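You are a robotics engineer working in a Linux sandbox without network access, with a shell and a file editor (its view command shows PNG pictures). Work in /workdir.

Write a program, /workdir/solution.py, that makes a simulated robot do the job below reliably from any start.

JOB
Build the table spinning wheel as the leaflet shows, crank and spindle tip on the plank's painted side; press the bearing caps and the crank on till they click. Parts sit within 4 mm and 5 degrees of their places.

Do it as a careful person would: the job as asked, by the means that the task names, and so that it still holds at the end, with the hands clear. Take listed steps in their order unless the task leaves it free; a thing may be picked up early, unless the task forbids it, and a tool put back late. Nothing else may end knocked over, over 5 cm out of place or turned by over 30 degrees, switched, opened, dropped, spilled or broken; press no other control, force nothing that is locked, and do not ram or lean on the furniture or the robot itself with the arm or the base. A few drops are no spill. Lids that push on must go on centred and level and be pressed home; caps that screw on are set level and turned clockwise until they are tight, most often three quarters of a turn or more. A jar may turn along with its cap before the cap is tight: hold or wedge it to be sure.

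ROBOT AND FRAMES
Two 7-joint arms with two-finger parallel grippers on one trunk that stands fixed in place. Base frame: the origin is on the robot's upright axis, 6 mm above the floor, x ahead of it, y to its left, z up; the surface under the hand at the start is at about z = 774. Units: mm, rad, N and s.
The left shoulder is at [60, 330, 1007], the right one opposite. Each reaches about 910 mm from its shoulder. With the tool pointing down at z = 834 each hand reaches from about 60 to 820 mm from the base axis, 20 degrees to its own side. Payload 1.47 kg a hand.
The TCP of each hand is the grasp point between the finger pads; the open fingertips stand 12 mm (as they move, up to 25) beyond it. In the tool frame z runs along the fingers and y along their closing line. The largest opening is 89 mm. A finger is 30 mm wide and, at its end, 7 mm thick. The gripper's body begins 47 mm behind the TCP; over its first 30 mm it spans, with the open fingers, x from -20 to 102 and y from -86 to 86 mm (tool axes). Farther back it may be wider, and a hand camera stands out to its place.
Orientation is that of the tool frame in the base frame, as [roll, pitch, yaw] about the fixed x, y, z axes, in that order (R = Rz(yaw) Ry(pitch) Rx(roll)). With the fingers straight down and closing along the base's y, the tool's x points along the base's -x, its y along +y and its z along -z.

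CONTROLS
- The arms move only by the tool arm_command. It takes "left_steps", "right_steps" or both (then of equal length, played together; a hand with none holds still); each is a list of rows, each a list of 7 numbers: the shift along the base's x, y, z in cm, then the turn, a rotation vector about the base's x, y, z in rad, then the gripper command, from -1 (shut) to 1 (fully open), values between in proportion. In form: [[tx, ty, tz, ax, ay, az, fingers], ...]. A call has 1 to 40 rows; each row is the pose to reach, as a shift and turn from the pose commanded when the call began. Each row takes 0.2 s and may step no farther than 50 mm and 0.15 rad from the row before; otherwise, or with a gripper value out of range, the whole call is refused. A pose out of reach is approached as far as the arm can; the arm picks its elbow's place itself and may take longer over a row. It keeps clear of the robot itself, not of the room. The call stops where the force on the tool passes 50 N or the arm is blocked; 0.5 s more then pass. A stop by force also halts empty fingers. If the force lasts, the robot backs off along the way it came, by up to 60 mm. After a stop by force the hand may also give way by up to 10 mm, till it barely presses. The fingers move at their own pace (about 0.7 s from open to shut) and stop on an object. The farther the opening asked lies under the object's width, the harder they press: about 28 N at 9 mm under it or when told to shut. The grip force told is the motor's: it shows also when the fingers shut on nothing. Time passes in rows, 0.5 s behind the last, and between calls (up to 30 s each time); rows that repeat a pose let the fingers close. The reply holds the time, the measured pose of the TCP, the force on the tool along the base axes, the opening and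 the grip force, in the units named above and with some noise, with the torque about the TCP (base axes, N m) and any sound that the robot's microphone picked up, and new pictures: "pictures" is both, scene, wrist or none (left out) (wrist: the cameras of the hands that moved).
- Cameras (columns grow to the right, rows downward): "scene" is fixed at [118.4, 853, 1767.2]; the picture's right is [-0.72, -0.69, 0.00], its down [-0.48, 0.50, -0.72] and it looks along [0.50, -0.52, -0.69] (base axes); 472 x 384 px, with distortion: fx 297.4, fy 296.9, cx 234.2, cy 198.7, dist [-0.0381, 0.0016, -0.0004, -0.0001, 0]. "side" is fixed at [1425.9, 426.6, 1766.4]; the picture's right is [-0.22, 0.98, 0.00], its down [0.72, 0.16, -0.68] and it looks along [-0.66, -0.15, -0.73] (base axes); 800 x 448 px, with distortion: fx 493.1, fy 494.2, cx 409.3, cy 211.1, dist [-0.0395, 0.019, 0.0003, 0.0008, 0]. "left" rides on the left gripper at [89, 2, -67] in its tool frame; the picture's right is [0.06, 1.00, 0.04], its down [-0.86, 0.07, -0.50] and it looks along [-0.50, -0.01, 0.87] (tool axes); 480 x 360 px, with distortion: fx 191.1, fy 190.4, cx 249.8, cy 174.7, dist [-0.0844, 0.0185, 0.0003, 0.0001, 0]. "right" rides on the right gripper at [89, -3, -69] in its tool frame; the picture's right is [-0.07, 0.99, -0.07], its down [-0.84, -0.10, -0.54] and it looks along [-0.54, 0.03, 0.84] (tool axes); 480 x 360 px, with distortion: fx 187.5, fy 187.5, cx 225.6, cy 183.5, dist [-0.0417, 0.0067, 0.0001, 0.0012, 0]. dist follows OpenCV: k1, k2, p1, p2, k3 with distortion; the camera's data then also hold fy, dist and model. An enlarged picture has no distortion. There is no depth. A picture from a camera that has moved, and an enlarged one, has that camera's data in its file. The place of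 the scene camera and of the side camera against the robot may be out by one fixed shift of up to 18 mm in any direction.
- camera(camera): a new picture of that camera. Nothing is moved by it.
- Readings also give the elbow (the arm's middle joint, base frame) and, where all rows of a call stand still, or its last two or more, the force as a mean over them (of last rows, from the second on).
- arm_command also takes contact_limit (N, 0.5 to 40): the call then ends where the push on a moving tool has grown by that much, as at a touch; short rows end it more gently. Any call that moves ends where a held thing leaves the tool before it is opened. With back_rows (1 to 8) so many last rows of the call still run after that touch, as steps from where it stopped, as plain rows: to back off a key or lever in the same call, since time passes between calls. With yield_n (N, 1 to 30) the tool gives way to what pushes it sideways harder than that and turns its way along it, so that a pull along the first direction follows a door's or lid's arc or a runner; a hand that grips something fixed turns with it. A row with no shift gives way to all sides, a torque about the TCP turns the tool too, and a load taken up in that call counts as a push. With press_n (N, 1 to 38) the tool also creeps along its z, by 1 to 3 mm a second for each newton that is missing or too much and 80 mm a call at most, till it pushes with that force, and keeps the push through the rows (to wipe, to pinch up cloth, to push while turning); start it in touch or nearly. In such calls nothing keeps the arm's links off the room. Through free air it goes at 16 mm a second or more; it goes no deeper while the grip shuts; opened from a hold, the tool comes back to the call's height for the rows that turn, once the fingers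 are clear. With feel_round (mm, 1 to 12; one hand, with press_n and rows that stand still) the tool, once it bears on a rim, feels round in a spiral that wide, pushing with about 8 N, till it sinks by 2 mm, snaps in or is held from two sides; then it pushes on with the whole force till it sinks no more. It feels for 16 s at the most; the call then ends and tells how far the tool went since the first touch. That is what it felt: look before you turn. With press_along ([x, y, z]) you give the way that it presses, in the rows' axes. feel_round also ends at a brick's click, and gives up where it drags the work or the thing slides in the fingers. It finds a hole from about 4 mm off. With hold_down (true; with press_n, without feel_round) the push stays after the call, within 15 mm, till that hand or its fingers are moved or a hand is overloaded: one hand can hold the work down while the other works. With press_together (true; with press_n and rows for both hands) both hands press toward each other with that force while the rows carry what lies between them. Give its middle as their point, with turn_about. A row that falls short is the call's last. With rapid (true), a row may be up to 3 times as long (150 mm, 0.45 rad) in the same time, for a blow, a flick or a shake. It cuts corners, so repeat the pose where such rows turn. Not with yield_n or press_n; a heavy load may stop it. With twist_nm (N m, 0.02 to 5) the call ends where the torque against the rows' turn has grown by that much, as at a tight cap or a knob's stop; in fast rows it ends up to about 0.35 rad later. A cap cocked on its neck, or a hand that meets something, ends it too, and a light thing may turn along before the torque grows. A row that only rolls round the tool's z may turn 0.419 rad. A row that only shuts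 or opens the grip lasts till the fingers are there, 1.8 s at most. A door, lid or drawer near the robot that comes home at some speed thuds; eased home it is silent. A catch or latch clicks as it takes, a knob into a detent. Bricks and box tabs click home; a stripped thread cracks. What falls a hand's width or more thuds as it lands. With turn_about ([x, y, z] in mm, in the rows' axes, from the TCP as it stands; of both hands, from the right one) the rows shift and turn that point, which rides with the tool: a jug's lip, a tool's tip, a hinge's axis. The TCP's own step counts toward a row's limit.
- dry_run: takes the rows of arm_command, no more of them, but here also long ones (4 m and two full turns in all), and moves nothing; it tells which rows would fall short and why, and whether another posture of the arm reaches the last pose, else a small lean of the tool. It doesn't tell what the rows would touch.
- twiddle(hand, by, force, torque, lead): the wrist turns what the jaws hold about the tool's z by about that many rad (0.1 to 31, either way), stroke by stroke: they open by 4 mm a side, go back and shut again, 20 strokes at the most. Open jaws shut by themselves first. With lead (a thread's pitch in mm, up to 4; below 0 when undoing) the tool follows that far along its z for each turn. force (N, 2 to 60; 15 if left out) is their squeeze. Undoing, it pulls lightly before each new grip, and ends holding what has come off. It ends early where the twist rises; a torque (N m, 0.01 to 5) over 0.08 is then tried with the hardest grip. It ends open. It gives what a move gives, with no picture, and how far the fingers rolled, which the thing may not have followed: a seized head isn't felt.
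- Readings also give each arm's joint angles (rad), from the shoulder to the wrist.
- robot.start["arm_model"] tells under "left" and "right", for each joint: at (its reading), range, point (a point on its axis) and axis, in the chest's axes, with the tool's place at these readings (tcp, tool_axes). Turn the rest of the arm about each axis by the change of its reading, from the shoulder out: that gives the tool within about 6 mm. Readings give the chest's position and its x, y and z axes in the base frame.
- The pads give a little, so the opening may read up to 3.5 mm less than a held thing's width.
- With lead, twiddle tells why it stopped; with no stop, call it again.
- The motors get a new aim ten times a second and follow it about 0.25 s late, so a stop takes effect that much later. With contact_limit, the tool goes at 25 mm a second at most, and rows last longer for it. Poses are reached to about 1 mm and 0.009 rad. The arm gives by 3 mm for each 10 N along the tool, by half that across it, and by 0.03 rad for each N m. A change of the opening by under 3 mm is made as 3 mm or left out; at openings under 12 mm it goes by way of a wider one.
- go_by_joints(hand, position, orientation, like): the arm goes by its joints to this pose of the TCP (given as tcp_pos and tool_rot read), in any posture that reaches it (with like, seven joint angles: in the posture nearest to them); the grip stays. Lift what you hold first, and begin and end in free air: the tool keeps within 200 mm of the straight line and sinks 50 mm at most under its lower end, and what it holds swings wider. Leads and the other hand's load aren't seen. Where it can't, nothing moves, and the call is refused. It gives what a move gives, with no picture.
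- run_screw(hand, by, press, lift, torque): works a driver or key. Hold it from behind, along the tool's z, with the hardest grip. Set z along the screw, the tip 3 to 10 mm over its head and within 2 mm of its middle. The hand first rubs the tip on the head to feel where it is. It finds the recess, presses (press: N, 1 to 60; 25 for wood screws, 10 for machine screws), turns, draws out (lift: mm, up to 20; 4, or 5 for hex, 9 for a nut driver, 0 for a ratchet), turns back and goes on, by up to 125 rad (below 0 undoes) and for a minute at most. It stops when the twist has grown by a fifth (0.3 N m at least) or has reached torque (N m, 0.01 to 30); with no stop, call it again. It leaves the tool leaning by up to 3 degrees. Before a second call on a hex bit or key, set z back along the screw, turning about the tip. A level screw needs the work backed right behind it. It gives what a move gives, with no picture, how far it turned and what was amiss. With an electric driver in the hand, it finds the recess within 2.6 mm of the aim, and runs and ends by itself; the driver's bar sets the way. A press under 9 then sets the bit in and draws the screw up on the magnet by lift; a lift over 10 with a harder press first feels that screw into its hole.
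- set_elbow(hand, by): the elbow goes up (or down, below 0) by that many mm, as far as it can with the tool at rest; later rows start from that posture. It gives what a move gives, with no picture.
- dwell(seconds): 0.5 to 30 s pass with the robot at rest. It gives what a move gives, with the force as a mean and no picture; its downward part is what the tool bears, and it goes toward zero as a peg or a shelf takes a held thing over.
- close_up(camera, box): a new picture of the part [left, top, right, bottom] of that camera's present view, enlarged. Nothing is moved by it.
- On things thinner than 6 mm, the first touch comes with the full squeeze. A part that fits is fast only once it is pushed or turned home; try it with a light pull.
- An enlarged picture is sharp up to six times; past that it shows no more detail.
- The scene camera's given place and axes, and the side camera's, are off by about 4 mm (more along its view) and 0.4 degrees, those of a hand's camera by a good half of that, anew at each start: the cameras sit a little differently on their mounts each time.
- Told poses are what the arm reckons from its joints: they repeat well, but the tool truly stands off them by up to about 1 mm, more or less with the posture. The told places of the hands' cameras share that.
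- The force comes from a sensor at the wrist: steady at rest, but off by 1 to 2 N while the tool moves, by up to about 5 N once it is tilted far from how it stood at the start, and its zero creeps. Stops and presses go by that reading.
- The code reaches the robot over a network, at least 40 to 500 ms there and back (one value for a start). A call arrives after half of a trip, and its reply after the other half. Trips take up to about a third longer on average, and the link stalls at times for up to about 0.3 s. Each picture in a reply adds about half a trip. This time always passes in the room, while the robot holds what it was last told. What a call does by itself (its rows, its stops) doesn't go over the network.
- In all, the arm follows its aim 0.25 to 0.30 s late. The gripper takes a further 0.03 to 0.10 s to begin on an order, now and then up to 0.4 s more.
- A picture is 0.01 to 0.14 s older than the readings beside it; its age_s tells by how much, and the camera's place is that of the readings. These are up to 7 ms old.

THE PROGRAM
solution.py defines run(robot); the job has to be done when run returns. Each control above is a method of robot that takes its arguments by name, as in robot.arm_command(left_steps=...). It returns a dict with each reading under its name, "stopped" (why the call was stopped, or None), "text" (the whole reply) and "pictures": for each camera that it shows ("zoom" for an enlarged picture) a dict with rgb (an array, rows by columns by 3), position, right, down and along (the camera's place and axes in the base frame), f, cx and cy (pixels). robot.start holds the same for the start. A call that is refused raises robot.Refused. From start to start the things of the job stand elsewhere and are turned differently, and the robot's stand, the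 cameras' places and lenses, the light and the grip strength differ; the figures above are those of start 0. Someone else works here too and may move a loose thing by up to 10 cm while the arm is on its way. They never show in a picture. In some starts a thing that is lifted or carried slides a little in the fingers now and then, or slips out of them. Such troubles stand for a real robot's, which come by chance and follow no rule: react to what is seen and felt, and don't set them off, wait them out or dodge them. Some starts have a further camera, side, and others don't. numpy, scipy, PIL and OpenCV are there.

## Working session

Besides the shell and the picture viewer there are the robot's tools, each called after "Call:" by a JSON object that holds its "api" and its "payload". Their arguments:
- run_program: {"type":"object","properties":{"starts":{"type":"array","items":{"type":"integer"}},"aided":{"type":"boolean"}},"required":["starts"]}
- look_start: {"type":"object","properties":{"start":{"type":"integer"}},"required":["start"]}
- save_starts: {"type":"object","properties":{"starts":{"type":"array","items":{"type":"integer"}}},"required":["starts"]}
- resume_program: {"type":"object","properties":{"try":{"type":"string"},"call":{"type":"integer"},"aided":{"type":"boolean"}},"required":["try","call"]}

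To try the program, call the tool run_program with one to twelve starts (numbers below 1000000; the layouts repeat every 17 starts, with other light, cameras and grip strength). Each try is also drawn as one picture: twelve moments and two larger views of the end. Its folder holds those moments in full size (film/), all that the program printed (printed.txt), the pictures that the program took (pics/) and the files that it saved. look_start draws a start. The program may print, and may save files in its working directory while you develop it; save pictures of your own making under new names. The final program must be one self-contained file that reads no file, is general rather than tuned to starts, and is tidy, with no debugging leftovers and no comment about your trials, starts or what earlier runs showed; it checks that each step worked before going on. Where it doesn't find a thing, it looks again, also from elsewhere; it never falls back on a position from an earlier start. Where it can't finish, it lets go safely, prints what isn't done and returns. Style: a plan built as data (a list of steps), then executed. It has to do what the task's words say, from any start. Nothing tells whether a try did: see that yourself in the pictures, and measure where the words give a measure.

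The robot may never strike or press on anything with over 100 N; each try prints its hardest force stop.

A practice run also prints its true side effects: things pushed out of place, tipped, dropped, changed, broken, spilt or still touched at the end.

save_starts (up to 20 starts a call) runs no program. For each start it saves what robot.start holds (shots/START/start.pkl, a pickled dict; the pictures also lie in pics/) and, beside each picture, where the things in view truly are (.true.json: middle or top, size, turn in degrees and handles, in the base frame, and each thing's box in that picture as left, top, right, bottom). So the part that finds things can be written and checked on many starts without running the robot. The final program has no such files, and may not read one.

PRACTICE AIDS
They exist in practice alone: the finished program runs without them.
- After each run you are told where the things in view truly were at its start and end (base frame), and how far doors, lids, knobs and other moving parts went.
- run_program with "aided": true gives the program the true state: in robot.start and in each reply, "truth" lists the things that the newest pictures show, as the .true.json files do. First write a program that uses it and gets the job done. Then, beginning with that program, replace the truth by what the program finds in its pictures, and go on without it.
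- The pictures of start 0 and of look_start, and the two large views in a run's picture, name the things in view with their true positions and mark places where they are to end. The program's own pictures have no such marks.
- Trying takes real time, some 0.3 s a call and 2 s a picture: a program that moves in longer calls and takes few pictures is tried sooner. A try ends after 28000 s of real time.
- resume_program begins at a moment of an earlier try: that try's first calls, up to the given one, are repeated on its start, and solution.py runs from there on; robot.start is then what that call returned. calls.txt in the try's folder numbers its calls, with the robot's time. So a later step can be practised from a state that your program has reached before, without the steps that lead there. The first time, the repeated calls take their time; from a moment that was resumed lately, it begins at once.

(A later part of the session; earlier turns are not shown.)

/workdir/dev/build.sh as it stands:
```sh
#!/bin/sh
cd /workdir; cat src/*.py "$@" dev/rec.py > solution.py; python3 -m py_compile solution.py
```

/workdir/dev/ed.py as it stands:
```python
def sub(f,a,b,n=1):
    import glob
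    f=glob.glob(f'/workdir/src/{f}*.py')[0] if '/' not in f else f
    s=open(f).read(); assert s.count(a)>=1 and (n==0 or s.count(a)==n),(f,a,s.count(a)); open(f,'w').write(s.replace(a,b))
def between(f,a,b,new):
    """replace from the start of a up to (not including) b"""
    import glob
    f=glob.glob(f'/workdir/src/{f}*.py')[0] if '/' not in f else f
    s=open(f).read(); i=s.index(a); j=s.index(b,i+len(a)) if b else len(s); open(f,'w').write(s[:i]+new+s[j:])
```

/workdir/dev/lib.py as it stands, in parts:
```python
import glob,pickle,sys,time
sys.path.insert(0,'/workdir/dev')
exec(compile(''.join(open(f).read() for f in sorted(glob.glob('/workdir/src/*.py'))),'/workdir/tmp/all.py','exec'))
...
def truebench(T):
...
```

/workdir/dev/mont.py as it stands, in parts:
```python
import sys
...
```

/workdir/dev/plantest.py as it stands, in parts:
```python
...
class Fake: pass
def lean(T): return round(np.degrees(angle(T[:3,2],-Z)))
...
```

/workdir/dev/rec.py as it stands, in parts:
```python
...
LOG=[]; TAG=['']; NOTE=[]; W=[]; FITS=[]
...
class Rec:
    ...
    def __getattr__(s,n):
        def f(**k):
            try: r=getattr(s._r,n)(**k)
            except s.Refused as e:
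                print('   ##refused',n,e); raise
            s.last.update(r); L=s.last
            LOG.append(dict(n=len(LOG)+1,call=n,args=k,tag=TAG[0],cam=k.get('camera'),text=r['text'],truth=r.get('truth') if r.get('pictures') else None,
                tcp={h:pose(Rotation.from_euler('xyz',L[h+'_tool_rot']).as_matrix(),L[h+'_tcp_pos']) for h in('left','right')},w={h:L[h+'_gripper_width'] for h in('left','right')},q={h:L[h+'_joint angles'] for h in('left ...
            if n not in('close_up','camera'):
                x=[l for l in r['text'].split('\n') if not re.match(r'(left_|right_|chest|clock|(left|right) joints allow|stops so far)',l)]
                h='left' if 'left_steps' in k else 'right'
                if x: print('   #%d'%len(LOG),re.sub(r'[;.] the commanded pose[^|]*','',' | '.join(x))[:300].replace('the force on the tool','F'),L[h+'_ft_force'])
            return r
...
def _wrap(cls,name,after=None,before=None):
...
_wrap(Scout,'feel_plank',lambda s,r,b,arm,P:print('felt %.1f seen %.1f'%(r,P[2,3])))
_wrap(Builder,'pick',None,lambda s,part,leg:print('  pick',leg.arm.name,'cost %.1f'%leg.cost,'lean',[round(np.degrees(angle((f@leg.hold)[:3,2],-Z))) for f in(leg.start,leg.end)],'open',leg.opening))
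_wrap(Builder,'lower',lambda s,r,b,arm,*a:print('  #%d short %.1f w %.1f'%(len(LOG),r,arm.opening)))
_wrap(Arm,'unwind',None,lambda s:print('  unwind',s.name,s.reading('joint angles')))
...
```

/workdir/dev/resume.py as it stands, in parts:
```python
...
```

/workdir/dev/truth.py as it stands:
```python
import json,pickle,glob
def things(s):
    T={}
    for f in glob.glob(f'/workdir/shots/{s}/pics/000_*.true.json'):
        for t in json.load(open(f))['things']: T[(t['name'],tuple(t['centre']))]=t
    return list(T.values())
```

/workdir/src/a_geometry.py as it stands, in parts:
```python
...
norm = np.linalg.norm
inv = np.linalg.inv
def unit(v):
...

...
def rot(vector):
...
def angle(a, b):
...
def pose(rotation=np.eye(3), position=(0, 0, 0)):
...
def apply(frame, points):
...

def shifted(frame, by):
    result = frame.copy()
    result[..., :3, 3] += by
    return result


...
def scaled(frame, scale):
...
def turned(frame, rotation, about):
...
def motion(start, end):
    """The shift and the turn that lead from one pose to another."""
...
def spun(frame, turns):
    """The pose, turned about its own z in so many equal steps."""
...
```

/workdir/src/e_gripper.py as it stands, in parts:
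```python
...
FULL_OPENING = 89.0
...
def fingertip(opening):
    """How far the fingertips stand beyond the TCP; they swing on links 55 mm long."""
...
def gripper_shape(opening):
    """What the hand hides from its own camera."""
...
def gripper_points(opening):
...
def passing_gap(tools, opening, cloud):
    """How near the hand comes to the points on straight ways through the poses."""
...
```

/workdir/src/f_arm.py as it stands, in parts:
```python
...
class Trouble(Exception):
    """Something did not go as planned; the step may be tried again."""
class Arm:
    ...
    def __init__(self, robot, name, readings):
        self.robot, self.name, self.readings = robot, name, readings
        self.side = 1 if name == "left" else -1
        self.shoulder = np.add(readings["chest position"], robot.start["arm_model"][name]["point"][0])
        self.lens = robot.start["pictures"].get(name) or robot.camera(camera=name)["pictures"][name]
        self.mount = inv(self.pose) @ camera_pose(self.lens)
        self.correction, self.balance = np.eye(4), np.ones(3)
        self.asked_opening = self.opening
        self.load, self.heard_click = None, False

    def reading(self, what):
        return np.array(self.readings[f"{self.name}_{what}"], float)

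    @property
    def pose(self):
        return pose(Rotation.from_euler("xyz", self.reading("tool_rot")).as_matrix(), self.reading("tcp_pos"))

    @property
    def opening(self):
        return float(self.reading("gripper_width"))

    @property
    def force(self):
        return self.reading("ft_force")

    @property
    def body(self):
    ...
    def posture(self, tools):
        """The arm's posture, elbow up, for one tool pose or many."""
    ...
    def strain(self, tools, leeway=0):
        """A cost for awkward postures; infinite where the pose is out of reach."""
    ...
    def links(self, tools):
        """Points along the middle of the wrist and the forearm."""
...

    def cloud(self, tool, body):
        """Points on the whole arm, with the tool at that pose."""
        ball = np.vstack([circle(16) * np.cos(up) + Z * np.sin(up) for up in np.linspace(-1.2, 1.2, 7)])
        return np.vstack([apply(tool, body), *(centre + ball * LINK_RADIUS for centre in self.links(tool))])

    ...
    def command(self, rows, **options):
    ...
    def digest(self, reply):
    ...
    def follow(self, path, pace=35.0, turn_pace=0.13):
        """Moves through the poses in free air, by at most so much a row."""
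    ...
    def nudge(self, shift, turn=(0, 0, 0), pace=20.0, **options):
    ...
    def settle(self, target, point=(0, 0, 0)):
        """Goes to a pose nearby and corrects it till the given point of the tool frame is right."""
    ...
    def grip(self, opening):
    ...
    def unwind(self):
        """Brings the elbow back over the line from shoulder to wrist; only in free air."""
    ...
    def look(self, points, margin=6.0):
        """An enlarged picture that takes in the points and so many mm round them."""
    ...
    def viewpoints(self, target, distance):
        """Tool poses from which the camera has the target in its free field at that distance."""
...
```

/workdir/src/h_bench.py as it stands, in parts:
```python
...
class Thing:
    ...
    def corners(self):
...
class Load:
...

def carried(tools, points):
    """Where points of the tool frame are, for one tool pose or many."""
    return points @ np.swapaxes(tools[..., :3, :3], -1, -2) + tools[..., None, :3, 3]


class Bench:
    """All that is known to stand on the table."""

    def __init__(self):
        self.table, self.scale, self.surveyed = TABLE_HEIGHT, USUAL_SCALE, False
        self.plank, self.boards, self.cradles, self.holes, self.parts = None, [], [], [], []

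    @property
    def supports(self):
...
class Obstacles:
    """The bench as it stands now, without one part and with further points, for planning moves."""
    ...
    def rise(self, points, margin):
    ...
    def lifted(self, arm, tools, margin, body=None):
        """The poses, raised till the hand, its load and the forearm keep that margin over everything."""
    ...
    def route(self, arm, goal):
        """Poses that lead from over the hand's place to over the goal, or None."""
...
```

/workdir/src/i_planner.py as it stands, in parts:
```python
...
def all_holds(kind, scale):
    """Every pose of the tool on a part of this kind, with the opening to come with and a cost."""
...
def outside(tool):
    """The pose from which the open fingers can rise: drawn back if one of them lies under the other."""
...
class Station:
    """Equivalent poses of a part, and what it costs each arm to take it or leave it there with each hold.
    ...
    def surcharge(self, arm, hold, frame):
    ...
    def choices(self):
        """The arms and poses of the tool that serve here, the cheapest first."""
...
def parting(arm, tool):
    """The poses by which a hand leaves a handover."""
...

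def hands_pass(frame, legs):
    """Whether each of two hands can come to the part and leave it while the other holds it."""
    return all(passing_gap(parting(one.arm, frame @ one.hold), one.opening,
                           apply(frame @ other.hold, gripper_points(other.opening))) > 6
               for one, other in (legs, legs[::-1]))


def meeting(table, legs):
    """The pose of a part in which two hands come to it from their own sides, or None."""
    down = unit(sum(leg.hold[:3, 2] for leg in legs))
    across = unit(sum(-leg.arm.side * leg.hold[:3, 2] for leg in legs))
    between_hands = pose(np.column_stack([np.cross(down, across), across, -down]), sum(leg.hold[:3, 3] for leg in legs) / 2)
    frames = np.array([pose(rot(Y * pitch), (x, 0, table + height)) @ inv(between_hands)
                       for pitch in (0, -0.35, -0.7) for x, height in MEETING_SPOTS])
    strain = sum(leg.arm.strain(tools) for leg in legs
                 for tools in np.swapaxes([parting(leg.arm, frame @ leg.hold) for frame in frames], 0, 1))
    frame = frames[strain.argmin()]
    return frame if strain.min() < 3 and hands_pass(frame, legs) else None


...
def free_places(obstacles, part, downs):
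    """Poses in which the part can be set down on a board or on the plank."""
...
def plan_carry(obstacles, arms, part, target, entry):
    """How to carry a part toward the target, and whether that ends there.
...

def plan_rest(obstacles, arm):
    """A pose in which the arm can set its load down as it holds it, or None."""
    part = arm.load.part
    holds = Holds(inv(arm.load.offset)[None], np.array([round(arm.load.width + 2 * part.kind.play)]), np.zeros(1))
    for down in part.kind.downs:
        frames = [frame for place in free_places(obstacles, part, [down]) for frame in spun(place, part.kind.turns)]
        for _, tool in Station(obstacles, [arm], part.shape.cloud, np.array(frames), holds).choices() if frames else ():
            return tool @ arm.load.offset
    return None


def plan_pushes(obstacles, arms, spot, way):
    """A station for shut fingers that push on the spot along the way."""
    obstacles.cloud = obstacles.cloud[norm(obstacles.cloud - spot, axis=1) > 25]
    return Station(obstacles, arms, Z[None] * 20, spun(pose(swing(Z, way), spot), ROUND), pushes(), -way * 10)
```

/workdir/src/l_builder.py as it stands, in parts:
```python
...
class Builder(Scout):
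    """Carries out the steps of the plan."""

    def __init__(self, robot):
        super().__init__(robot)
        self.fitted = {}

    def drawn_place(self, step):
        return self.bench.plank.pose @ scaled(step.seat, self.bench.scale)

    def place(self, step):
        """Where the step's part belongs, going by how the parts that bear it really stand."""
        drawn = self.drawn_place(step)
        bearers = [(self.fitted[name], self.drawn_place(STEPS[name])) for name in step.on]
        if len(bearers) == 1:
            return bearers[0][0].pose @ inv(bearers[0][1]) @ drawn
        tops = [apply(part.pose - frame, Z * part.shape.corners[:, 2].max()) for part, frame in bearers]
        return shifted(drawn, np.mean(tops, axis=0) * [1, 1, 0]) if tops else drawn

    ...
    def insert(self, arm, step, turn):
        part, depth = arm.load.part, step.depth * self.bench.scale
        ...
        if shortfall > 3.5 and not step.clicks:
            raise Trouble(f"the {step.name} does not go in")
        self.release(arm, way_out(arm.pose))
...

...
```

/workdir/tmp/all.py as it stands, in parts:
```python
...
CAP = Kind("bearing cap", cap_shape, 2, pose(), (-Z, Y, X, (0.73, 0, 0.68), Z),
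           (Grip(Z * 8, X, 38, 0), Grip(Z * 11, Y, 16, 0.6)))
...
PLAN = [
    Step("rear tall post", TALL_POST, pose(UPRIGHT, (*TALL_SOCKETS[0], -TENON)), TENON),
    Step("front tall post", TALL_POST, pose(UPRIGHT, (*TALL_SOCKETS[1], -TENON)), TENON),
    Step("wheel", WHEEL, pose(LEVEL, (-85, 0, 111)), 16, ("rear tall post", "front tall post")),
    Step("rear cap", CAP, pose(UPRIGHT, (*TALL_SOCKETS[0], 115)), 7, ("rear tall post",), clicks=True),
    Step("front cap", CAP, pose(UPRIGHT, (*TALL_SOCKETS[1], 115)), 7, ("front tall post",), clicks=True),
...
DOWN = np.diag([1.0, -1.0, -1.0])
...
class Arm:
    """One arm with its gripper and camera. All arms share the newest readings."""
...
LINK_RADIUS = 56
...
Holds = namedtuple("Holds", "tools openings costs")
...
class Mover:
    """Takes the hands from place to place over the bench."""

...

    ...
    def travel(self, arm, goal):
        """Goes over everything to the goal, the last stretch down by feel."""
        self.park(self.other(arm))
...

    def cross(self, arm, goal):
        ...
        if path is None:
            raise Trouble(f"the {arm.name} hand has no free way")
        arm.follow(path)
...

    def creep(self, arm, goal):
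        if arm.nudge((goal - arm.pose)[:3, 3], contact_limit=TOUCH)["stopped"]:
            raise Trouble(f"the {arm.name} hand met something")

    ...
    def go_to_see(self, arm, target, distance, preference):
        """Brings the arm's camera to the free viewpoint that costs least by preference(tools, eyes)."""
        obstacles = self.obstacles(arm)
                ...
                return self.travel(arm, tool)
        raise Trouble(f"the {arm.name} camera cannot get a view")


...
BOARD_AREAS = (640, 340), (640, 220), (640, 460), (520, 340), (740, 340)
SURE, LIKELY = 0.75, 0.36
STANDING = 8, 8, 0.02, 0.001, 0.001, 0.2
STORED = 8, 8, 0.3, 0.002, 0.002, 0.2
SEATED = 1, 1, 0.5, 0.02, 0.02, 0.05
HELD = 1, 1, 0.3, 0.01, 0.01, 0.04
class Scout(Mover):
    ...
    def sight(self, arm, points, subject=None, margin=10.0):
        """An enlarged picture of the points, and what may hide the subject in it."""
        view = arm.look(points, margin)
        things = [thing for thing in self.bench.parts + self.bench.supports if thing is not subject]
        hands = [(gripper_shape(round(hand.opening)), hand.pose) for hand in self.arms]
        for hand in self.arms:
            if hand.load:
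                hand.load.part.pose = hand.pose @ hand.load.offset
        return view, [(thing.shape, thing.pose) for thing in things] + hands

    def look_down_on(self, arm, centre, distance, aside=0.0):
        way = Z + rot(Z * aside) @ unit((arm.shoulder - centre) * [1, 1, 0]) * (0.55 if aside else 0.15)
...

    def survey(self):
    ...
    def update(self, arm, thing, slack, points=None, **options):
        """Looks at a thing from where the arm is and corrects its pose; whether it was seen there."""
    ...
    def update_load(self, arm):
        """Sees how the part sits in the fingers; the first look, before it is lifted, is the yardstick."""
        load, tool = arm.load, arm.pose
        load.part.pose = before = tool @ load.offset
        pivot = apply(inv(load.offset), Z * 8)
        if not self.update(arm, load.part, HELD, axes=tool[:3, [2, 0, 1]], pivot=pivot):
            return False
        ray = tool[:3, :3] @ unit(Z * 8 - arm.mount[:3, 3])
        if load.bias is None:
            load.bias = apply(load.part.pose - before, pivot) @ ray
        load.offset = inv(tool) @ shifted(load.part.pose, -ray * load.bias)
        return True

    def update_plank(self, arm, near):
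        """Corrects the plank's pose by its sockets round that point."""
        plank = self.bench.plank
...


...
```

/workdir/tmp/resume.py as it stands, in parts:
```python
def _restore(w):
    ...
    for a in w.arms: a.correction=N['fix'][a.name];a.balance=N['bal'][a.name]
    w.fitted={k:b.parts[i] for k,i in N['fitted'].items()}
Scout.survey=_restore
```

```bash
cd /workdir && cat > src/j_mover.py <<'E'
# ---------------------------------------------------------------------------- moving about

TOUCH = 5.0


class Mover:
    """Takes the hands from place to place over the bench."""

    def __init__(self, robot):
        readings = dict(robot.start)
        self.robot, self.bench = robot, Bench()
        self.arms = [Arm(robot, name, readings) for name in ("left", "right")]
        self.latest = self.arms[0]

    def other(self, arm):
        return self.arms[1 - self.arms.index(arm)]

    def nearest_arm(self, point):
        return min(self.arms, key=lambda arm: norm(point - arm.shoulder))

    def obstacles(self, arm):
        other = self.other(arm)
        return Obstacles(self.bench) if other.parked else Obstacles(self.bench, further=other.cloud(other.pose, other.body))

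    def withdraw(self, arm):
        """Takes the hand slowly out the way it came in, and up from among the things."""
        way_back, arm.way_back = arm.way_back, []
        if way_back:
            arm.follow(way_back, pace=12)
        above = self.obstacles(arm).lifted(arm, arm.pose, 8)
        if above[2, 3] > arm.pose[2, 3] + 2:
            arm.follow([above], pace=14)

    def travel(self, arm, goal):
        self.park(self.other(arm))
        self.cross(arm, goal)

    def cross(self, arm, goal):
        """Goes over everything to the goal, the last stretch down by feel."""
        self.withdraw(arm)
        path = self.obstacles(arm).route(arm, goal)
        if path is None:
            raise Trouble(f"the {arm.name} hand has no free way")
        self.latest = arm
        arm.follow(path)
        self.creep(arm, goal)

    def creep(self, arm, goal):
        by = motion(arm.pose, goal)
        if norm(by[:3]) > 2 and arm.nudge(by[:3], by[3:], contact_limit=TOUCH)["stopped"]:
            raise Trouble(f"the {arm.name} hand met something")

    def park(self, arm):
        if not arm.parked:
            self.cross(arm, arm.rest)
            if abs(arm.reading("joint angles")[2]) > 0.8 and not arm.load:
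                arm.unwind()

    def park_both(self):
        for arm in (self.latest, self.other(self.latest)):
            self.park(arm)

    def go_to_see(self, arm, target, distance, preference):
        """Brings the arm's camera to the free viewpoint that costs least by preference(tools, eyes)."""
        self.park(self.other(arm))
        obstacles = self.obstacles(arm)
        tools = [arm.viewpoints(target, distance * farther) for farther in (1, 1.25, 1.6)]
        costs = np.concatenate([np.full(len(ring), float(k)) for k, ring in enumerate(tools)])
        tools = np.concatenate(tools)
        costs += arm.strain(tools) + preference(tools, (tools @ arm.mount)[:, :3, 3])
        for tool in tools[np.argsort(costs)]:
            if obstacles.lifted(arm, tool, 24)[2, 3] < tool[2, 3] + 1 and obstacles.route(arm, tool):
                return self.cross(arm, tool)
        raise Trouble(f"the {arm.name} camera cannot get a view")


E
rm src/l_builder.py; cat > src/l_handler.py <<'E'
# ---------------------------------------------------------------------------- handling parts

HOVER = 12
STUCK_PULL, HARDEST_PUSH = 3.2, 40.0


class Handler(Scout):
    """Takes parts, passes them on, lets go of them and presses on them."""

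    def clasp(self, part, leg, tool):
        """Brings the open fingers round the part and shuts them."""
        arm = leg.arm
        self.creep(arm, tool)
        arm.grip(0)
        if abs(arm.opening + 2 * part.kind.play - leg.opening) > 5:
            arm.grip(leg.opening)
            raise Trouble(f"the fingers missed the {part.kind.name}")
        arm.load = Load(part, inv(arm.pose) @ tool @ inv(leg.hold), arm.opening)
        arm.way_back = []

    def pick(self, part, leg):
        arm, planned = leg.arm, leg.start @ leg.hold
        hold = inv(part.pose) @ planned
        arm.asked_opening = FULL_OPENING
        self.travel(arm, Obstacles(self.bench).lifted(arm, outside(planned), 12))
        if not self.update(arm, part, STANDING):
            self.lose(part)
            raise Trouble(f"the {part.kind.name} is not where it was")
        tool = part.pose @ hold
        if norm((tool - planned)[:3, 3]) > 5 or norm(motion(planned, tool)[3:]) > 0.1:
            raise Trouble(f"the {part.kind.name} has moved")
        arm.grip(leg.opening)
        arm.settle(self.obstacles(arm).lifted(arm, outside(tool), 12))
        if outside(tool) is not tool:
            self.creep(arm, outside(tool))
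            arm.way_back = [arm.pose]
        self.clasp(part, leg, tool)
        self.bench.parts.remove(part)
        self.update_load(arm)
        self.lift(arm)

    def lift(self, arm):
        """Lifts the load off its place; one that sticks in its hole is rocked till it comes."""
        part, unloaded, start = arm.load.part, arm.force[2], arm.pose[2, 3]
        rocked = 0
        while arm.pose[2, 3] < start + 20:
            pull = unloaded - arm.force[2]
            if pull < STUCK_PULL:
                arm.nudge(Z * (4 if rocked or arm.pose[2, 3] < start + 5 else 8), pace=4)
                continue
            if rocked > 30:
                arm.nudge(-Z * 8, pace=2, contact_limit=pull)
                self.release(arm)
                raise Trouble(f"the {part.kind.name} is stuck")
            tool, frame = arm.pose, arm.pose @ arm.load.offset
            axis, foot = frame[:3, 0] if rocked % 4 == 3 else frame[:3, 1], apply(frame, Z * 6)
            arm.command([motion(tool, turned(tool, rot(axis * 0.065 * side), foot)) for side in (1, 1, -1, -1) * 3 + (0,)])
            rocked += 1

    def hand_over(self, give, take):
        giver, taker, part = give.arm, take.arm, give.arm.load.part
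        self.travel(giver, give.end @ inv(giver.load.offset))
        self.update_load(giver)
        part.pose = giver.pose @ giver.load.offset
        if not hands_pass(part.pose, [give._replace(hold=inv(giver.load.offset)), take], 3):
            raise Trouble(f"the {part.kind.name} has slid in the fingers")
        _, near, aside = parting(taker, part.pose @ take.hold)
        taker.asked_opening = take.opening
        self.cross(taker, aside)
        taker.way_back = [near, aside]
        taker.follow([near], pace=15)
        if not self.update(taker, part, OFFERED):
            raise Trouble(f"the {part.kind.name} was not seen in the {giver.name} hand")
        self.clasp(part, take, part.pose @ take.hold)
        giver.load = None
        giver.grip(give.opening)
        giver.way_back = parting(giver, giver.pose)[1:]
        self.update_load(taker)
        self.park(giver)

    def lower(self, arm, target, way, depth):
        """Slides the load to the target till it bears; returns by how much it falls short."""
        arm.settle(shifted(target, -way * (depth + 4)) @ inv(arm.load.offset), arm.load.offset[:3, 3])
        arm.nudge(way * (depth + 9), pace=2.5, contact_limit=TOUCH)
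        return (target - arm.pose @ arm.load.offset)[:3, 3] @ way

    def release(self, arm):
        load, arm.load = arm.load, None
        load.part.pose = arm.pose @ load.offset
        self.bench.parts.append(load.part)
        arm.grip(load.width + 2 * load.part.kind.play)
        tool = arm.pose
        arm.way_back = [] if outside(tool) is tool else [outside(tool)]
        self.withdraw(arm)
        arm.grip(FULL_OPENING)

    def set_down(self, arm, target):
        part = arm.load.part
        self.travel(arm, shifted(target, Z * HOVER) @ inv(arm.load.offset))
        self.update_load(arm)
        self.lower(arm, target, -Z, 0)
        self.release(arm)
        part.pose = target

    def put_away(self, arm):
        """Sets the load down on a free spot, so that it can be taken anew."""
        self.withdraw(arm)
        self.update_load(arm)
        self.set_down(arm, plan_rest(Obstacles(self.bench), arm))

    def reach_for(self, arm, tool, way):
        """Brings the shut fingers along the way to that pose."""
        self.withdraw(arm)
        arm.grip(0)
        self.cross(arm, shifted(tool, -way * 8))
        arm.way_back = [arm.pose]
        arm.settle(tool, Z * fingertip(0))

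    def press(self, arm, way, backer=None):
        """Pushes ever harder along the way till a click is heard, while the backer holds against it."""
        pushes = {arm: way, backer: -way} if backer else {arm: way}
        anchors = {hand: apply(hand.pose, Z * 20) for hand in pushes}
        sent = {hand: np.zeros(3) for hand in pushes}
        unloaded = arm.force

        def play(shifts, shares):
            steps = {}
            for hand, shift in shifts.items():
                sent[hand] = sent[hand] + shift
                steps.update(hand.steps(np.outer(shares, [*shift, 0, 0, 0])))
            return arm.digest(self.robot.arm_command(**steps))

        for _ in range(30):
            drifts = {hand: apply(hand.pose, Z * 20) - anchors[hand] for hand in pushes}
            missing = HARDEST_PUSH - (unloaded - arm.force) @ way
            if arm.heard_click or missing < 0 or abs(drifts[arm] @ way) > 12:
                break
            drifts[arm] -= way * (drifts[arm] @ way - (drifts[backer] @ way if backer else 0))
            advance = np.clip(missing / 5, 0.8, 2.5)
            if play({hand: advance * push - 0.6 * drifts[hand] for hand, push in pushes.items()}, [1])["stopped"]:
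                return
        play({hand: -shift for hand, shift in sent.items()}, np.arange(1, 9) / 8)


E
cat > src/m_builder.py <<'E'
# ---------------------------------------------------------------------------- building

STEPS = {step.name: step for step in PLAN}
TRIES = 8


class Builder(Handler):
    """Carries out the steps of the plan."""

    def __init__(self, robot):
        super().__init__(robot)
        self.fitted, self.clicked = {}, set()

    def drawn_place(self, step):
        return self.bench.plank.pose @ scaled(step.seat, self.bench.scale)

    def place(self, step):
        """Where the step's part belongs, going by how the parts that bear it really stand."""
        drawn = self.drawn_place(step)
        bearers = [(self.fitted[name], self.drawn_place(STEPS[name])) for name in step.on]
        if len(bearers) == 1:
            return bearers[0][0].pose @ inv(bearers[0][1]) @ drawn
        tops = [apply(part.pose - frame, Z * part.shape.corners[:, 2].max()) for part, frame in bearers]
        return shifted(drawn, np.mean(tops, axis=0) * [1, 1, 0]) if tops else drawn

    def way(self, step):
        return self.place(step)[:3, :3] @ step.seat[:3, :3].T @ step.way

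    def entry(self, step):
        return -self.way(step) * (step.depth * self.bench.scale + HOVER)

    def loose(self, kind):
        return [part for part in self.bench.parts if part.kind is kind and part not in self.fitted.values()]

    def plan(self, step):
        """A loose part for the step, how to carry it, and whether that ends at its place."""
        if not self.loose(step.kind):
            self.find(step.kind)
        target = self.place(step)
        parts = sorted(self.loose(step.kind), key=lambda part: norm(part.middle - target[:3, 3]))
        for part in parts:
            try:
                return part, *plan_carry(Obstacles(self.bench, part), self.arms, part, target, self.entry(step))
            except Trouble:
                if part is parts[-1]:
                    raise

    def plan_press(self, step, arms, obstacles):
        """The arm and the pose of its tool for pressing the step's part home."""
        spot = apply(self.fitted[step.name].pose, Z * step.press_at * self.bench.scale)
        for choice in plan_pushes(obstacles, arms, spot, self.way(step)).choices():
            return choice
        raise Trouble(f"no hand can press on the {step.name}")

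    def plan_backing(self, step, arm, tool):
        """The pose in which the other hand backs the step's bearer and leaves room for the arm at that pose."""
        backer, way, bearer = self.other(arm), self.way(step), STEPS[step.on[0]]
        spot, drawn = (apply(frame, Z * step.back_at * self.bench.scale)
                       for frame in (self.fitted[bearer.name].pose, self.drawn_place(bearer)))
        station = plan_pushes(Obstacles(self.bench), [backer], spot + way * (way @ (drawn - spot)), -way)
        apart = cKDTree(arm.spine(tool)).query(backer.spine(station.tools()))[0].min(-1)
        station.costs += np.where(apart > 125, np.maximum(190 - apart, 0) / 40, np.inf)
        hand = gripper_points(60)
        for _, backing in station.choices():
            obstacles = Obstacles(self.bench, further=backer.cloud(backing, gripper_points(0)))
            above = obstacles.lifted(arm, tool, 16, hand)
            if (not obstacles.rise(arm.links(tool), LINK_RADIUS) and np.isfinite(arm.strain(above, 1))
                    and passing_gap([tool, above], 60, backer.cloud(backing, gripper_points(0))) > 12):
                return backing
        raise Trouble(f"the {backer.name} hand cannot back the {bearer.name}")

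    def make_room(self, step, arm, tool):
        """Takes the other hand out of the way, or behind the part that the arm will push on."""
        if step.back_at:
            backing = self.plan_backing(step, arm, tool)
            self.park_both()
            self.reach_for(self.other(arm), backing, -self.way(step))
        else:
            self.park(self.other(arm))

    def insert(self, step, leg, turn):
        """Puts the load in its place, with that turn about its own z."""
        arm, part, depth = leg.arm, leg.arm.load.part, step.depth * self.bench.scale
        self.make_room(step, arm, leg.end @ leg.hold)
        hover = shifted(leg.end @ inv(arm.load.offset), self.entry(step))
        self.cross(arm, hover)
        if not self.update_load(arm):
            self.withdraw(arm)
            if not self.update_load(arm):
                raise Trouble(f"the {step.name} was not seen in the fingers")
            self.creep(arm, hover)
        if not step.on:
            self.update_plank(arm, leg.end[:3, 3])
        for name in step.on:
            self.update(arm, self.fitted[name], STANDING)
        target, way = self.place(step) @ turn, self.way(step)
        slid = norm(apply(arm.load.offset - inv(leg.hold), part.shape.corners), axis=1).max()
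        if slid > 5 and not any(held_station(self.obstacles(arm), arm, [target], self.entry(step)).choices()):
            raise Trouble(f"the {step.name} has slid in the fingers")
        arm.way_back = [shifted(target, self.entry(step)) @ inv(arm.load.offset)]
        shortfall = self.lower(arm, target, way, depth)
        if shortfall > min(5, 0.6 * depth):
            raise Trouble(f"the {step.name} does not go in")
        self.release(arm)
        part.pose = shifted(part.pose, way * shortfall) @ inv(turn)
        self.update(arm, part, SEATED)
        self.fitted[step.name] = part

    def press_home(self, step):
        backed = step.back_at and not any(arm.parked for arm in self.arms)
        if backed:
            arm, tool = self.plan_press(step, [self.latest], self.obstacles(self.latest))
        else:
            arm, tool = self.plan_press(step, self.arms, Obstacles(self.bench))
            self.make_room(step, arm, tool)
        way = self.way(step)
        self.reach_for(arm, shifted(tool, -way * 3), way)
        self.press(arm, way, self.other(arm) if step.back_at else None)
        self.withdraw(arm)
        arm.grip(FULL_OPENING)
        if step.back_at:
            self.park_both()
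        if not arm.heard_click:
            raise Trouble(f"the {step.name} did not click")

    def advance(self, step):
        """Brings the step one move nearer to being done."""
        for arm in self.arms:
            arm.heard_click = False
        if step.name in self.fitted:
            self.press_home(step)
        else:
            part, (_, legs), arrives = self.plan(step)
            turn = inv(self.place(step)) @ legs[-1].end
            self.pick(part, legs[0])
            if len(legs) == 2:
                self.hand_over(*legs)
            if arrives:
                self.insert(step, legs[-1], turn)
            else:
                self.set_down(legs[-1].arm, legs[-1].end)
        if any(arm.heard_click for arm in self.arms):
            self.clicked.add(step.name)

    def done(self, step):
        return step.name in self.fitted and (step.name in self.clicked or not step.press_at)

    def carry_out(self, step):
        for _ in range(TRIES):
            if self.done(step):
                return
            self.advance(step)


def run(robot):
    builder = Builder(robot)
    builder.survey()
    for step in PLAN:
        if not builder.done(step):
            builder.carry_out(step)
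E
cat > tmp/e.py <<'E'
import sys;sys.path.insert(0,'/workdir/dev')
from ed import *
sub('f_','''        self.load, self.heard_click = None, False
''','''        self.rest = pose(rot(Z * 0.6 * self.side) @ DOWN, self.shoulder + [410, 310 * self.side, 120])
        self.load, self.way_back, self.heard_click = None, [], False
''')
sub('f_','''    @property
    def force(self):''','''    @property
    def parked(self):
        return norm((self.pose - self.rest)[:3, 3]) < 30

    @property
    def force(self):''')
sub('f_','''    def cloud(self, tool, body):''','''    def spine(self, tools):
        """Points along the middle of the whole arm, and in its camera."""
        hand = np.vstack([np.outer(np.linspace(-250, 0, 6), Z), self.mount[:3, 3]])
        return np.concatenate([carried(tools, hand), self.links(tools)], axis=-2)

    def cloud(self, tool, body):''')
between('h_','def carried(','class Bench','')
sub('a_','def shifted(','''def carried(tools, points):
    """Where points of the tool frame are, for one tool pose or many."""
    return points @ np.swapaxes(tools[..., :3, :3], -1, -2) + tools[..., None, :3, 3]


def shifted(''')
sub('i_','def hands_pass(frame, legs):','def hands_pass(frame, legs, gap):')
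sub('i_','gripper_points(other.opening))) > 6','gripper_points(other.opening))) > gap')
sub('i_','hands_pass(frame, legs) else','hands_pass(frame, legs, 7) else')
between('i_','def plan_rest','def plan_pushes','''def held_station(obstacles, arm, frames, entry=0 * Z):
    """A station for the arm's load, as it is held."""
    load = arm.load
    holds = Holds(inv(load.offset)[None], np.array([round(load.width + 2 * load.part.kind.play)]), np.zeros(1))
    return Station(obstacles, [arm], load.part.shape.cloud, np.array(frames), holds, entry)


def plan_rest(obstacles, arm):
    """A pose in which the arm can set its load down as it holds it; if need be, one from which it topples."""
    part = arm.load.part
    for down in (*part.kind.downs, arm.load.offset[2, :3]):
        frames = [frame for place in free_places(obstacles, part, [down]) for frame in spun(place, part.kind.turns)]
        for _, tool in held_station(obstacles, arm, frames).choices() if frames else ():
            return tool @ arm.load.offset
    raise Trouble(f"there is no room to set the {part.kind.name} down")


''')
between('k_','        view = arm.look(points, margin)','    def look_down_on','''        view = arm.look(points, margin)
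        blockers = [(thing.shape, thing.pose) for thing in self.bench.parts + self.bench.supports if thing is not subject]
        for hand in self.arms:
            blockers.append((gripper_shape(round(hand.opening)), hand.pose))
            if hand.load and hand.load.part is not subject:
                blockers.append((hand.load.part.shape, hand.pose @ hand.load.offset))
        return view, blockers

''')
sub('k_','HELD = ','OFFERED = 0.5, 0.5, 0.5, 0.02, 0.02, 0.02\nHELD = ')
between('k_','''        load, tool = arm.load, arm.pose
''','    def update_plank','''        load, tool = arm.load, arm.pose
        ray = tool[:3, :3] @ unit(Z * 8 - arm.mount[:3, 3])
        load.part.pose = before = shifted(tool @ load.offset, ray * (load.bias or 0))
        pivot = apply(inv(load.offset), Z * 8)
        if not self.update(arm, load.part, HELD, axes=tool[:3, [2, 0, 1]], pivot=pivot):
            return False
        farther = apply(load.part.pose - before, pivot) @ ray
        if load.bias is None:
            load.bias, farther = farther, 0
        load.offset = inv(tool) @ shifted(load.part.pose, -ray * (load.bias + farther * (abs(farther) < DEPTH_NOISE)))
        return True

''')
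sub('k_','SURE, LIKELY = 0.75, 0.36\n','SURE, LIKELY = 0.75, 0.36\nDEPTH_NOISE = 2.5\n')
# dev
sub('dev/rec.py',"_wrap(Builder,'pick',None","_wrap(Handler,'pick',None")
sub('dev/rec.py',"'cost %.1f'%leg.cost,","")
sub('dev/rec.py',"_wrap(Builder,'lower'","_wrap(Handler,'hand_over',None,lambda s,g,t:print('  handover lean',[round(np.degrees(angle((f@t.hold)[:3,2],-Z))) for f in(t.start,t.end)],'open',t.opening))\n_wrap(Handler,'press',lambda s,r,b,*a:print('  #%d-%d pressed'%(b,len(LOG))),lambda *a:len(LOG))\n_wrap(Handler,'lift',lambda s,r,b,*a:len(LOG)-b>5 and print('  #%d-%d rocked'%(b,len(LOG))),lambda *a:len(LOG))\n_wrap(Handler,'lower'")
sub('dev/rec.py',"fitted={k:b.parts","clicked=set(w.clicked),fitted={k:b.parts")
sub('dev/resume.py',"    w.fitted={","    w.clicked=N.get('clicked',set());w.fitted={")
E
python3 tmp/e.py; export OMP_NUM_THREADS=1 OPENBLAS_NUM_THREADS=1; (python3 dev/plantest.py 0 1 2 3 4 5 6 7 8 > tmp/p1.txt 2>&1 &  python3 dev/plantest.py 9 10 11 12 13 14 15 16 > tmp/p2.txt 2>&1; wait); cat tmp/p1.txt tmp/p2.txt
```

```text
0 20s cra 6.1L24(0,48)>R33(48,0) back15/89 pressr0/89
1 18s cra 6.4R23(15,55)>L31(55,0) FAIL(the right hand cannot back the wheel)
2 17s reacap 3.3R46(0,0) pressl45/45 | frocap 2.8R46(0,0) pressl0/0 | cra 4.0L23(45,60) FAIL(the right hand cannot back the wheel)
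3 19s whe 3.9L60(31,30)tip9 | cra 7.0R24(0,45)>L33(45,0) back31/75 pressl12/90
4 20s whe 2.6L58(30,30)tip3 | reacap FAIL(no hand can place the bearing cap) | cra 6.1R31(0,0) 2.9L31(30,60) back33/90 pressl3/90
5 18s cra 5.2R23(30,69) back6/90 pressr6/90
6 14s frocap 3.7R23(15,15) pressr0/0 | cra 6.3L24(0,48)>R32(48,0) back60/45 pressr0/89
7 15s cra 3.0L32(45,45) back7/90 pressl7/90
8 13s reacap 2.8R23(0,0) pressl45/45 | frocap 3.1R47(0,0) pressr0/0 | cra 5.1L32(15,77) back6/89 pressl6/89
9 20s cra 7.4L24(0,48)>R33(48,0) back60/29 pressr8/89
10 17s cra 3.9R32(30,64) back4/89 pressr4/89
11 16s reacap 3.7R23(15,15) pressl0/0 | cra 6.8L24(15,45)>R32(45,0) back15/75 pressr2/89
12 32s reacap 6.7R23(15,15) 2.2L48(0,0) pressl0/0 12s | frocap 4.1R23(15,15) pressl0/0 | cra 6.4L24(15,53)>R33(52,0) back4/89 pressr4/89
13 16s cra 3.1R32(15,75) back7/89 pressr7/89
14 17s cra 6.1R23(0,48)>L32(48,0) back41/59 pressl0/90
15 21s reacap 2.7R46(0,0) pressr45/45 | frocap 5.0R46(0,0) 1.7L46(0,0) pressl45/45 | cra 5.7L23(30,69) back18/75 pressl18/75
16 15s cra 3.4R33(15,75) back0/89 pressr0/89 | spi 3.2R36(15,33)
```

```bash
cd /workdir && export OMP_NUM_THREADS=1 OPENBLAS_NUM_THREADS=1; cat > tmp/t.py <<'E'
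__name__='x';exec(open('dev/plantest.py').read())
def upto(st,n):
    r=Fake();r.start=pickle.load(open('shots/0/start.pkl','rb'));w=Builder(r);w.bench=truebench(things(st))
    for step in PLAN[:n]:
        p=w.loose(step.kind)[0];p.pose=w.place(step);w.fitted[step.name]=p
    return w
w=upto(2,4);step=PLAN[3];spot=apply(w.place(step),Z*25*w.bench.scale)
S=plan_pushes(Obstacles(w.bench),w.arms,spot,-Z);print(S.least)
for k in range(0,24,2): print(k,S.costs[1,6,k],S.surcharge(w.arms[1],6,S.frames[k]),end=';')
w=upto(4,3);p=w.loose(CAP)[0];H=all_holds(CAP,w.bench.scale)
S=Station(Obstacles(w.bench,p),w.arms,p.shape.cloud,spun(w.place(step),2),H,w.entry(step))
print(len(H.tools),np.isfinite(S.costs).sum((1,2)))
T=S.tools();o=[]
for h,i,k in np.argwhere(np.isfinite(S.costs)):
    o.append((passing_gap([T[i,k]],H.openings[i],S.obstacles.cloud),h,H.openings[i],lean(T[i,k]),np.degrees(angle(T[i,k][:3,1],w.bench.plank.pose[:3,0])),S.costs[h,i,k],S.surcharge(w.arms[h],i,S.frames[k])))
print(np.array(sorted(o)[::-1][:12]))
E
python3 tmp/t.py
```

```text
[[ inf 2.18 1.8  1.38 0.96 0.69 0.   0.69 1.09 1.54 1.97 2.36  inf]
 [ inf 2.19 1.82 1.42 0.97 0.69 0.01 0.69 1.09 1.54 1.96 2.35  inf]]
0 0.2299139 inf;2 0.17755403 inf;4 0.12519415 inf;6 0.07283427 1.7821710622167881;8 0.020474393 inf;10 0.031885482 inf;12 0.08424536 inf;14 0.13660523 inf;16 0.18896511 inf;18 0.24132499 1.7821710622167881;20 1.304231 inf;22 0.95048726 inf;1658 [558 108]
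[[  4.81   1.    23.    60.   135.     2.48    inf]
 [  4.81   1.    23.    60.   135.     2.48    inf]
 [  4.81   1.    23.    60.    45.     2.46    inf]
 [  4.81   1.    23.    60.    45.     2.46    inf]
 [  1.36   1.    23.    45.   135.     2.43    inf]
 [  1.36   1.    23.    45.   135.     2.43    inf]
 [  1.36   1.    23.    45.    45.     2.49    inf]
 [  1.36   1.    23.    45.    45.     2.49    inf]
 [  0.     1.    25.    30.    90.     3.34    inf]
 [  0.     1.    25.    30.    90.     3.2     inf]
 [  0.     1.    25.    30.    90.     3.19    inf]
 [  0.     1.    25.    30.    90.     3.16    inf]]
```

```bash
cd /workdir && export OMP_NUM_THREADS=1 OPENBLAS_NUM_THREADS=1; python3 - <<'E'
import sys;sys.path.insert(0,'/workdir/dev')
from ed import *
s=open('tmp/t.py').read();i=s.index('w=upto(2');j=s.index('w=upto(4');k=s.index('T=S.tools()')
open('dev/upto.py','w').write(s[:i])
open('tmp/t.py','w').write("exec(open('dev/upto.py').read());step=PLAN[3]\n"+s[j:k]+'''T=S.tools();ob=S.obstacles
for h,i,k in np.argwhere(np.isfinite(S.costs)):
    t=T[i,k];op=H.openings[i];a=w.arms[h]
    if passing_gap([t],op,ob.cloud)>1:
        own=apply(S.frames[k],S.cloud);L=ob.lifted(a,t,16,gripper_points(op))
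        print(t[:3,3],t[:3,2],t[:3,0],a.posture(t).stretch,ob.rise(a.links(t),56),passing_gap([t,shifted(t,Z*40)],op,own),passing_gap([t,L],op,ob.cloud),L[:3,3],a.strain(L,1),a.posture(L)[:3])
''')
E
python3 tmp/t.py
```

```text
1658 [558 108]
[743.38  80.92 938.75] [ 0.18  0.85 -0.5 ] [-0.1  -0.49 -0.87] 612.0564548431985 0.0 1.3766440153121948 0.0 [ 743.38   80.92 1021.77] 0.5526413078324014 (np.float64(619.6254788596677), np.float64(0.9391022866363598), np.float64(1.1200040723092568))
[744.35  85.49 941.4 ] [ 0.15  0.69 -0.71] [-0.15 -0.69 -0.71] 631.6373755656364 0.0 1.2544395923614502 1.3559024333953857 [ 743.49   84.54 1027.66] 0.9097554873790719 (np.float64(636.0090740529901), np.float64(1.0049839833257976), np.float64(0.752594123547807))
[744.35  85.49 941.4 ] [ 0.15  0.69 -0.71] [0.15 0.69 0.71] 631.6373755656364 0.0 1.36797297000885 1.3559024333953857 [ 743.25   84.55 1024.8 ] 0.8420901692897105 (np.float64(636.0072883552018), np.float64(1.0051198298856108), np.float64(0.7457943529440691))
[743.38  80.92 938.75] [ 0.18  0.85 -0.5 ] [0.1  0.49 0.87] 612.0564548431985 0.0 1.272871732711792 0.0 [ 743.38   80.92 1021.77] 0.5465371119132896 (np.float64(619.6254788596679), np.float64(0.93910228663636), np.float64(1.120004072309256))
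[743.38  80.92 938.75] [ 0.18  0.85 -0.5 ] [0.1  0.49 0.87] 612.0564548431985 0.0 1.3766440153121948 0.0 [ 743.38   80.92 1021.77] 0.5465371119132875 (np.float64(619.6254788596677), np.float64(0.9391022866363598), np.float64(1.1200040723092568))
[744.35  85.49 941.4 ] [ 0.15  0.69 -0.71] [0.15 0.69 0.71] 631.6373755656364 0.0 1.2544395923614502 1.3559024333953857 [ 743.25   84.55 1024.8 ] 0.8420901692897106 (np.float64(636.0072883552018), np.float64(1.005119829885611), np.float64(0.7457943529440691))
[744.35  85.49 941.4 ] [ 0.15  0.69 -0.71] [-0.15 -0.69 -0.71] 631.6373755656364 0.0 1.36797297000885 1.3559024333953857 [ 743.49   84.54 1027.66] 0.9097554873790719 (np.float64(636.0090740529901), np.float64(1.0049839833257976), np.float64(0.752594123547807))
[743.38  80.92 938.75] [ 0.18  0.85 -0.5 ] [-0.1  -0.49 -0.87] 612.0564548431985 0.0 1.272871732711792 0.0 [ 743.38   80.92 1021.77] 0.552641307832404 (np.float64(619.6254788596679), np.float64(0.93910228663636), np.float64(1.120004072309256))
```

```bash
cd /workdir && rm -f tmp/a.png; python3 dev/mont.py tmp/a.png 3 1 shots/4/pics/000_scene.png shots/9/pics/000_scene.png shots/12/pics/000_scene.png; python3 -c "
from PIL import Image;print(Image.open('/workdir/tmp/a.png').size)"
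```

```text
(1416, 384)
```

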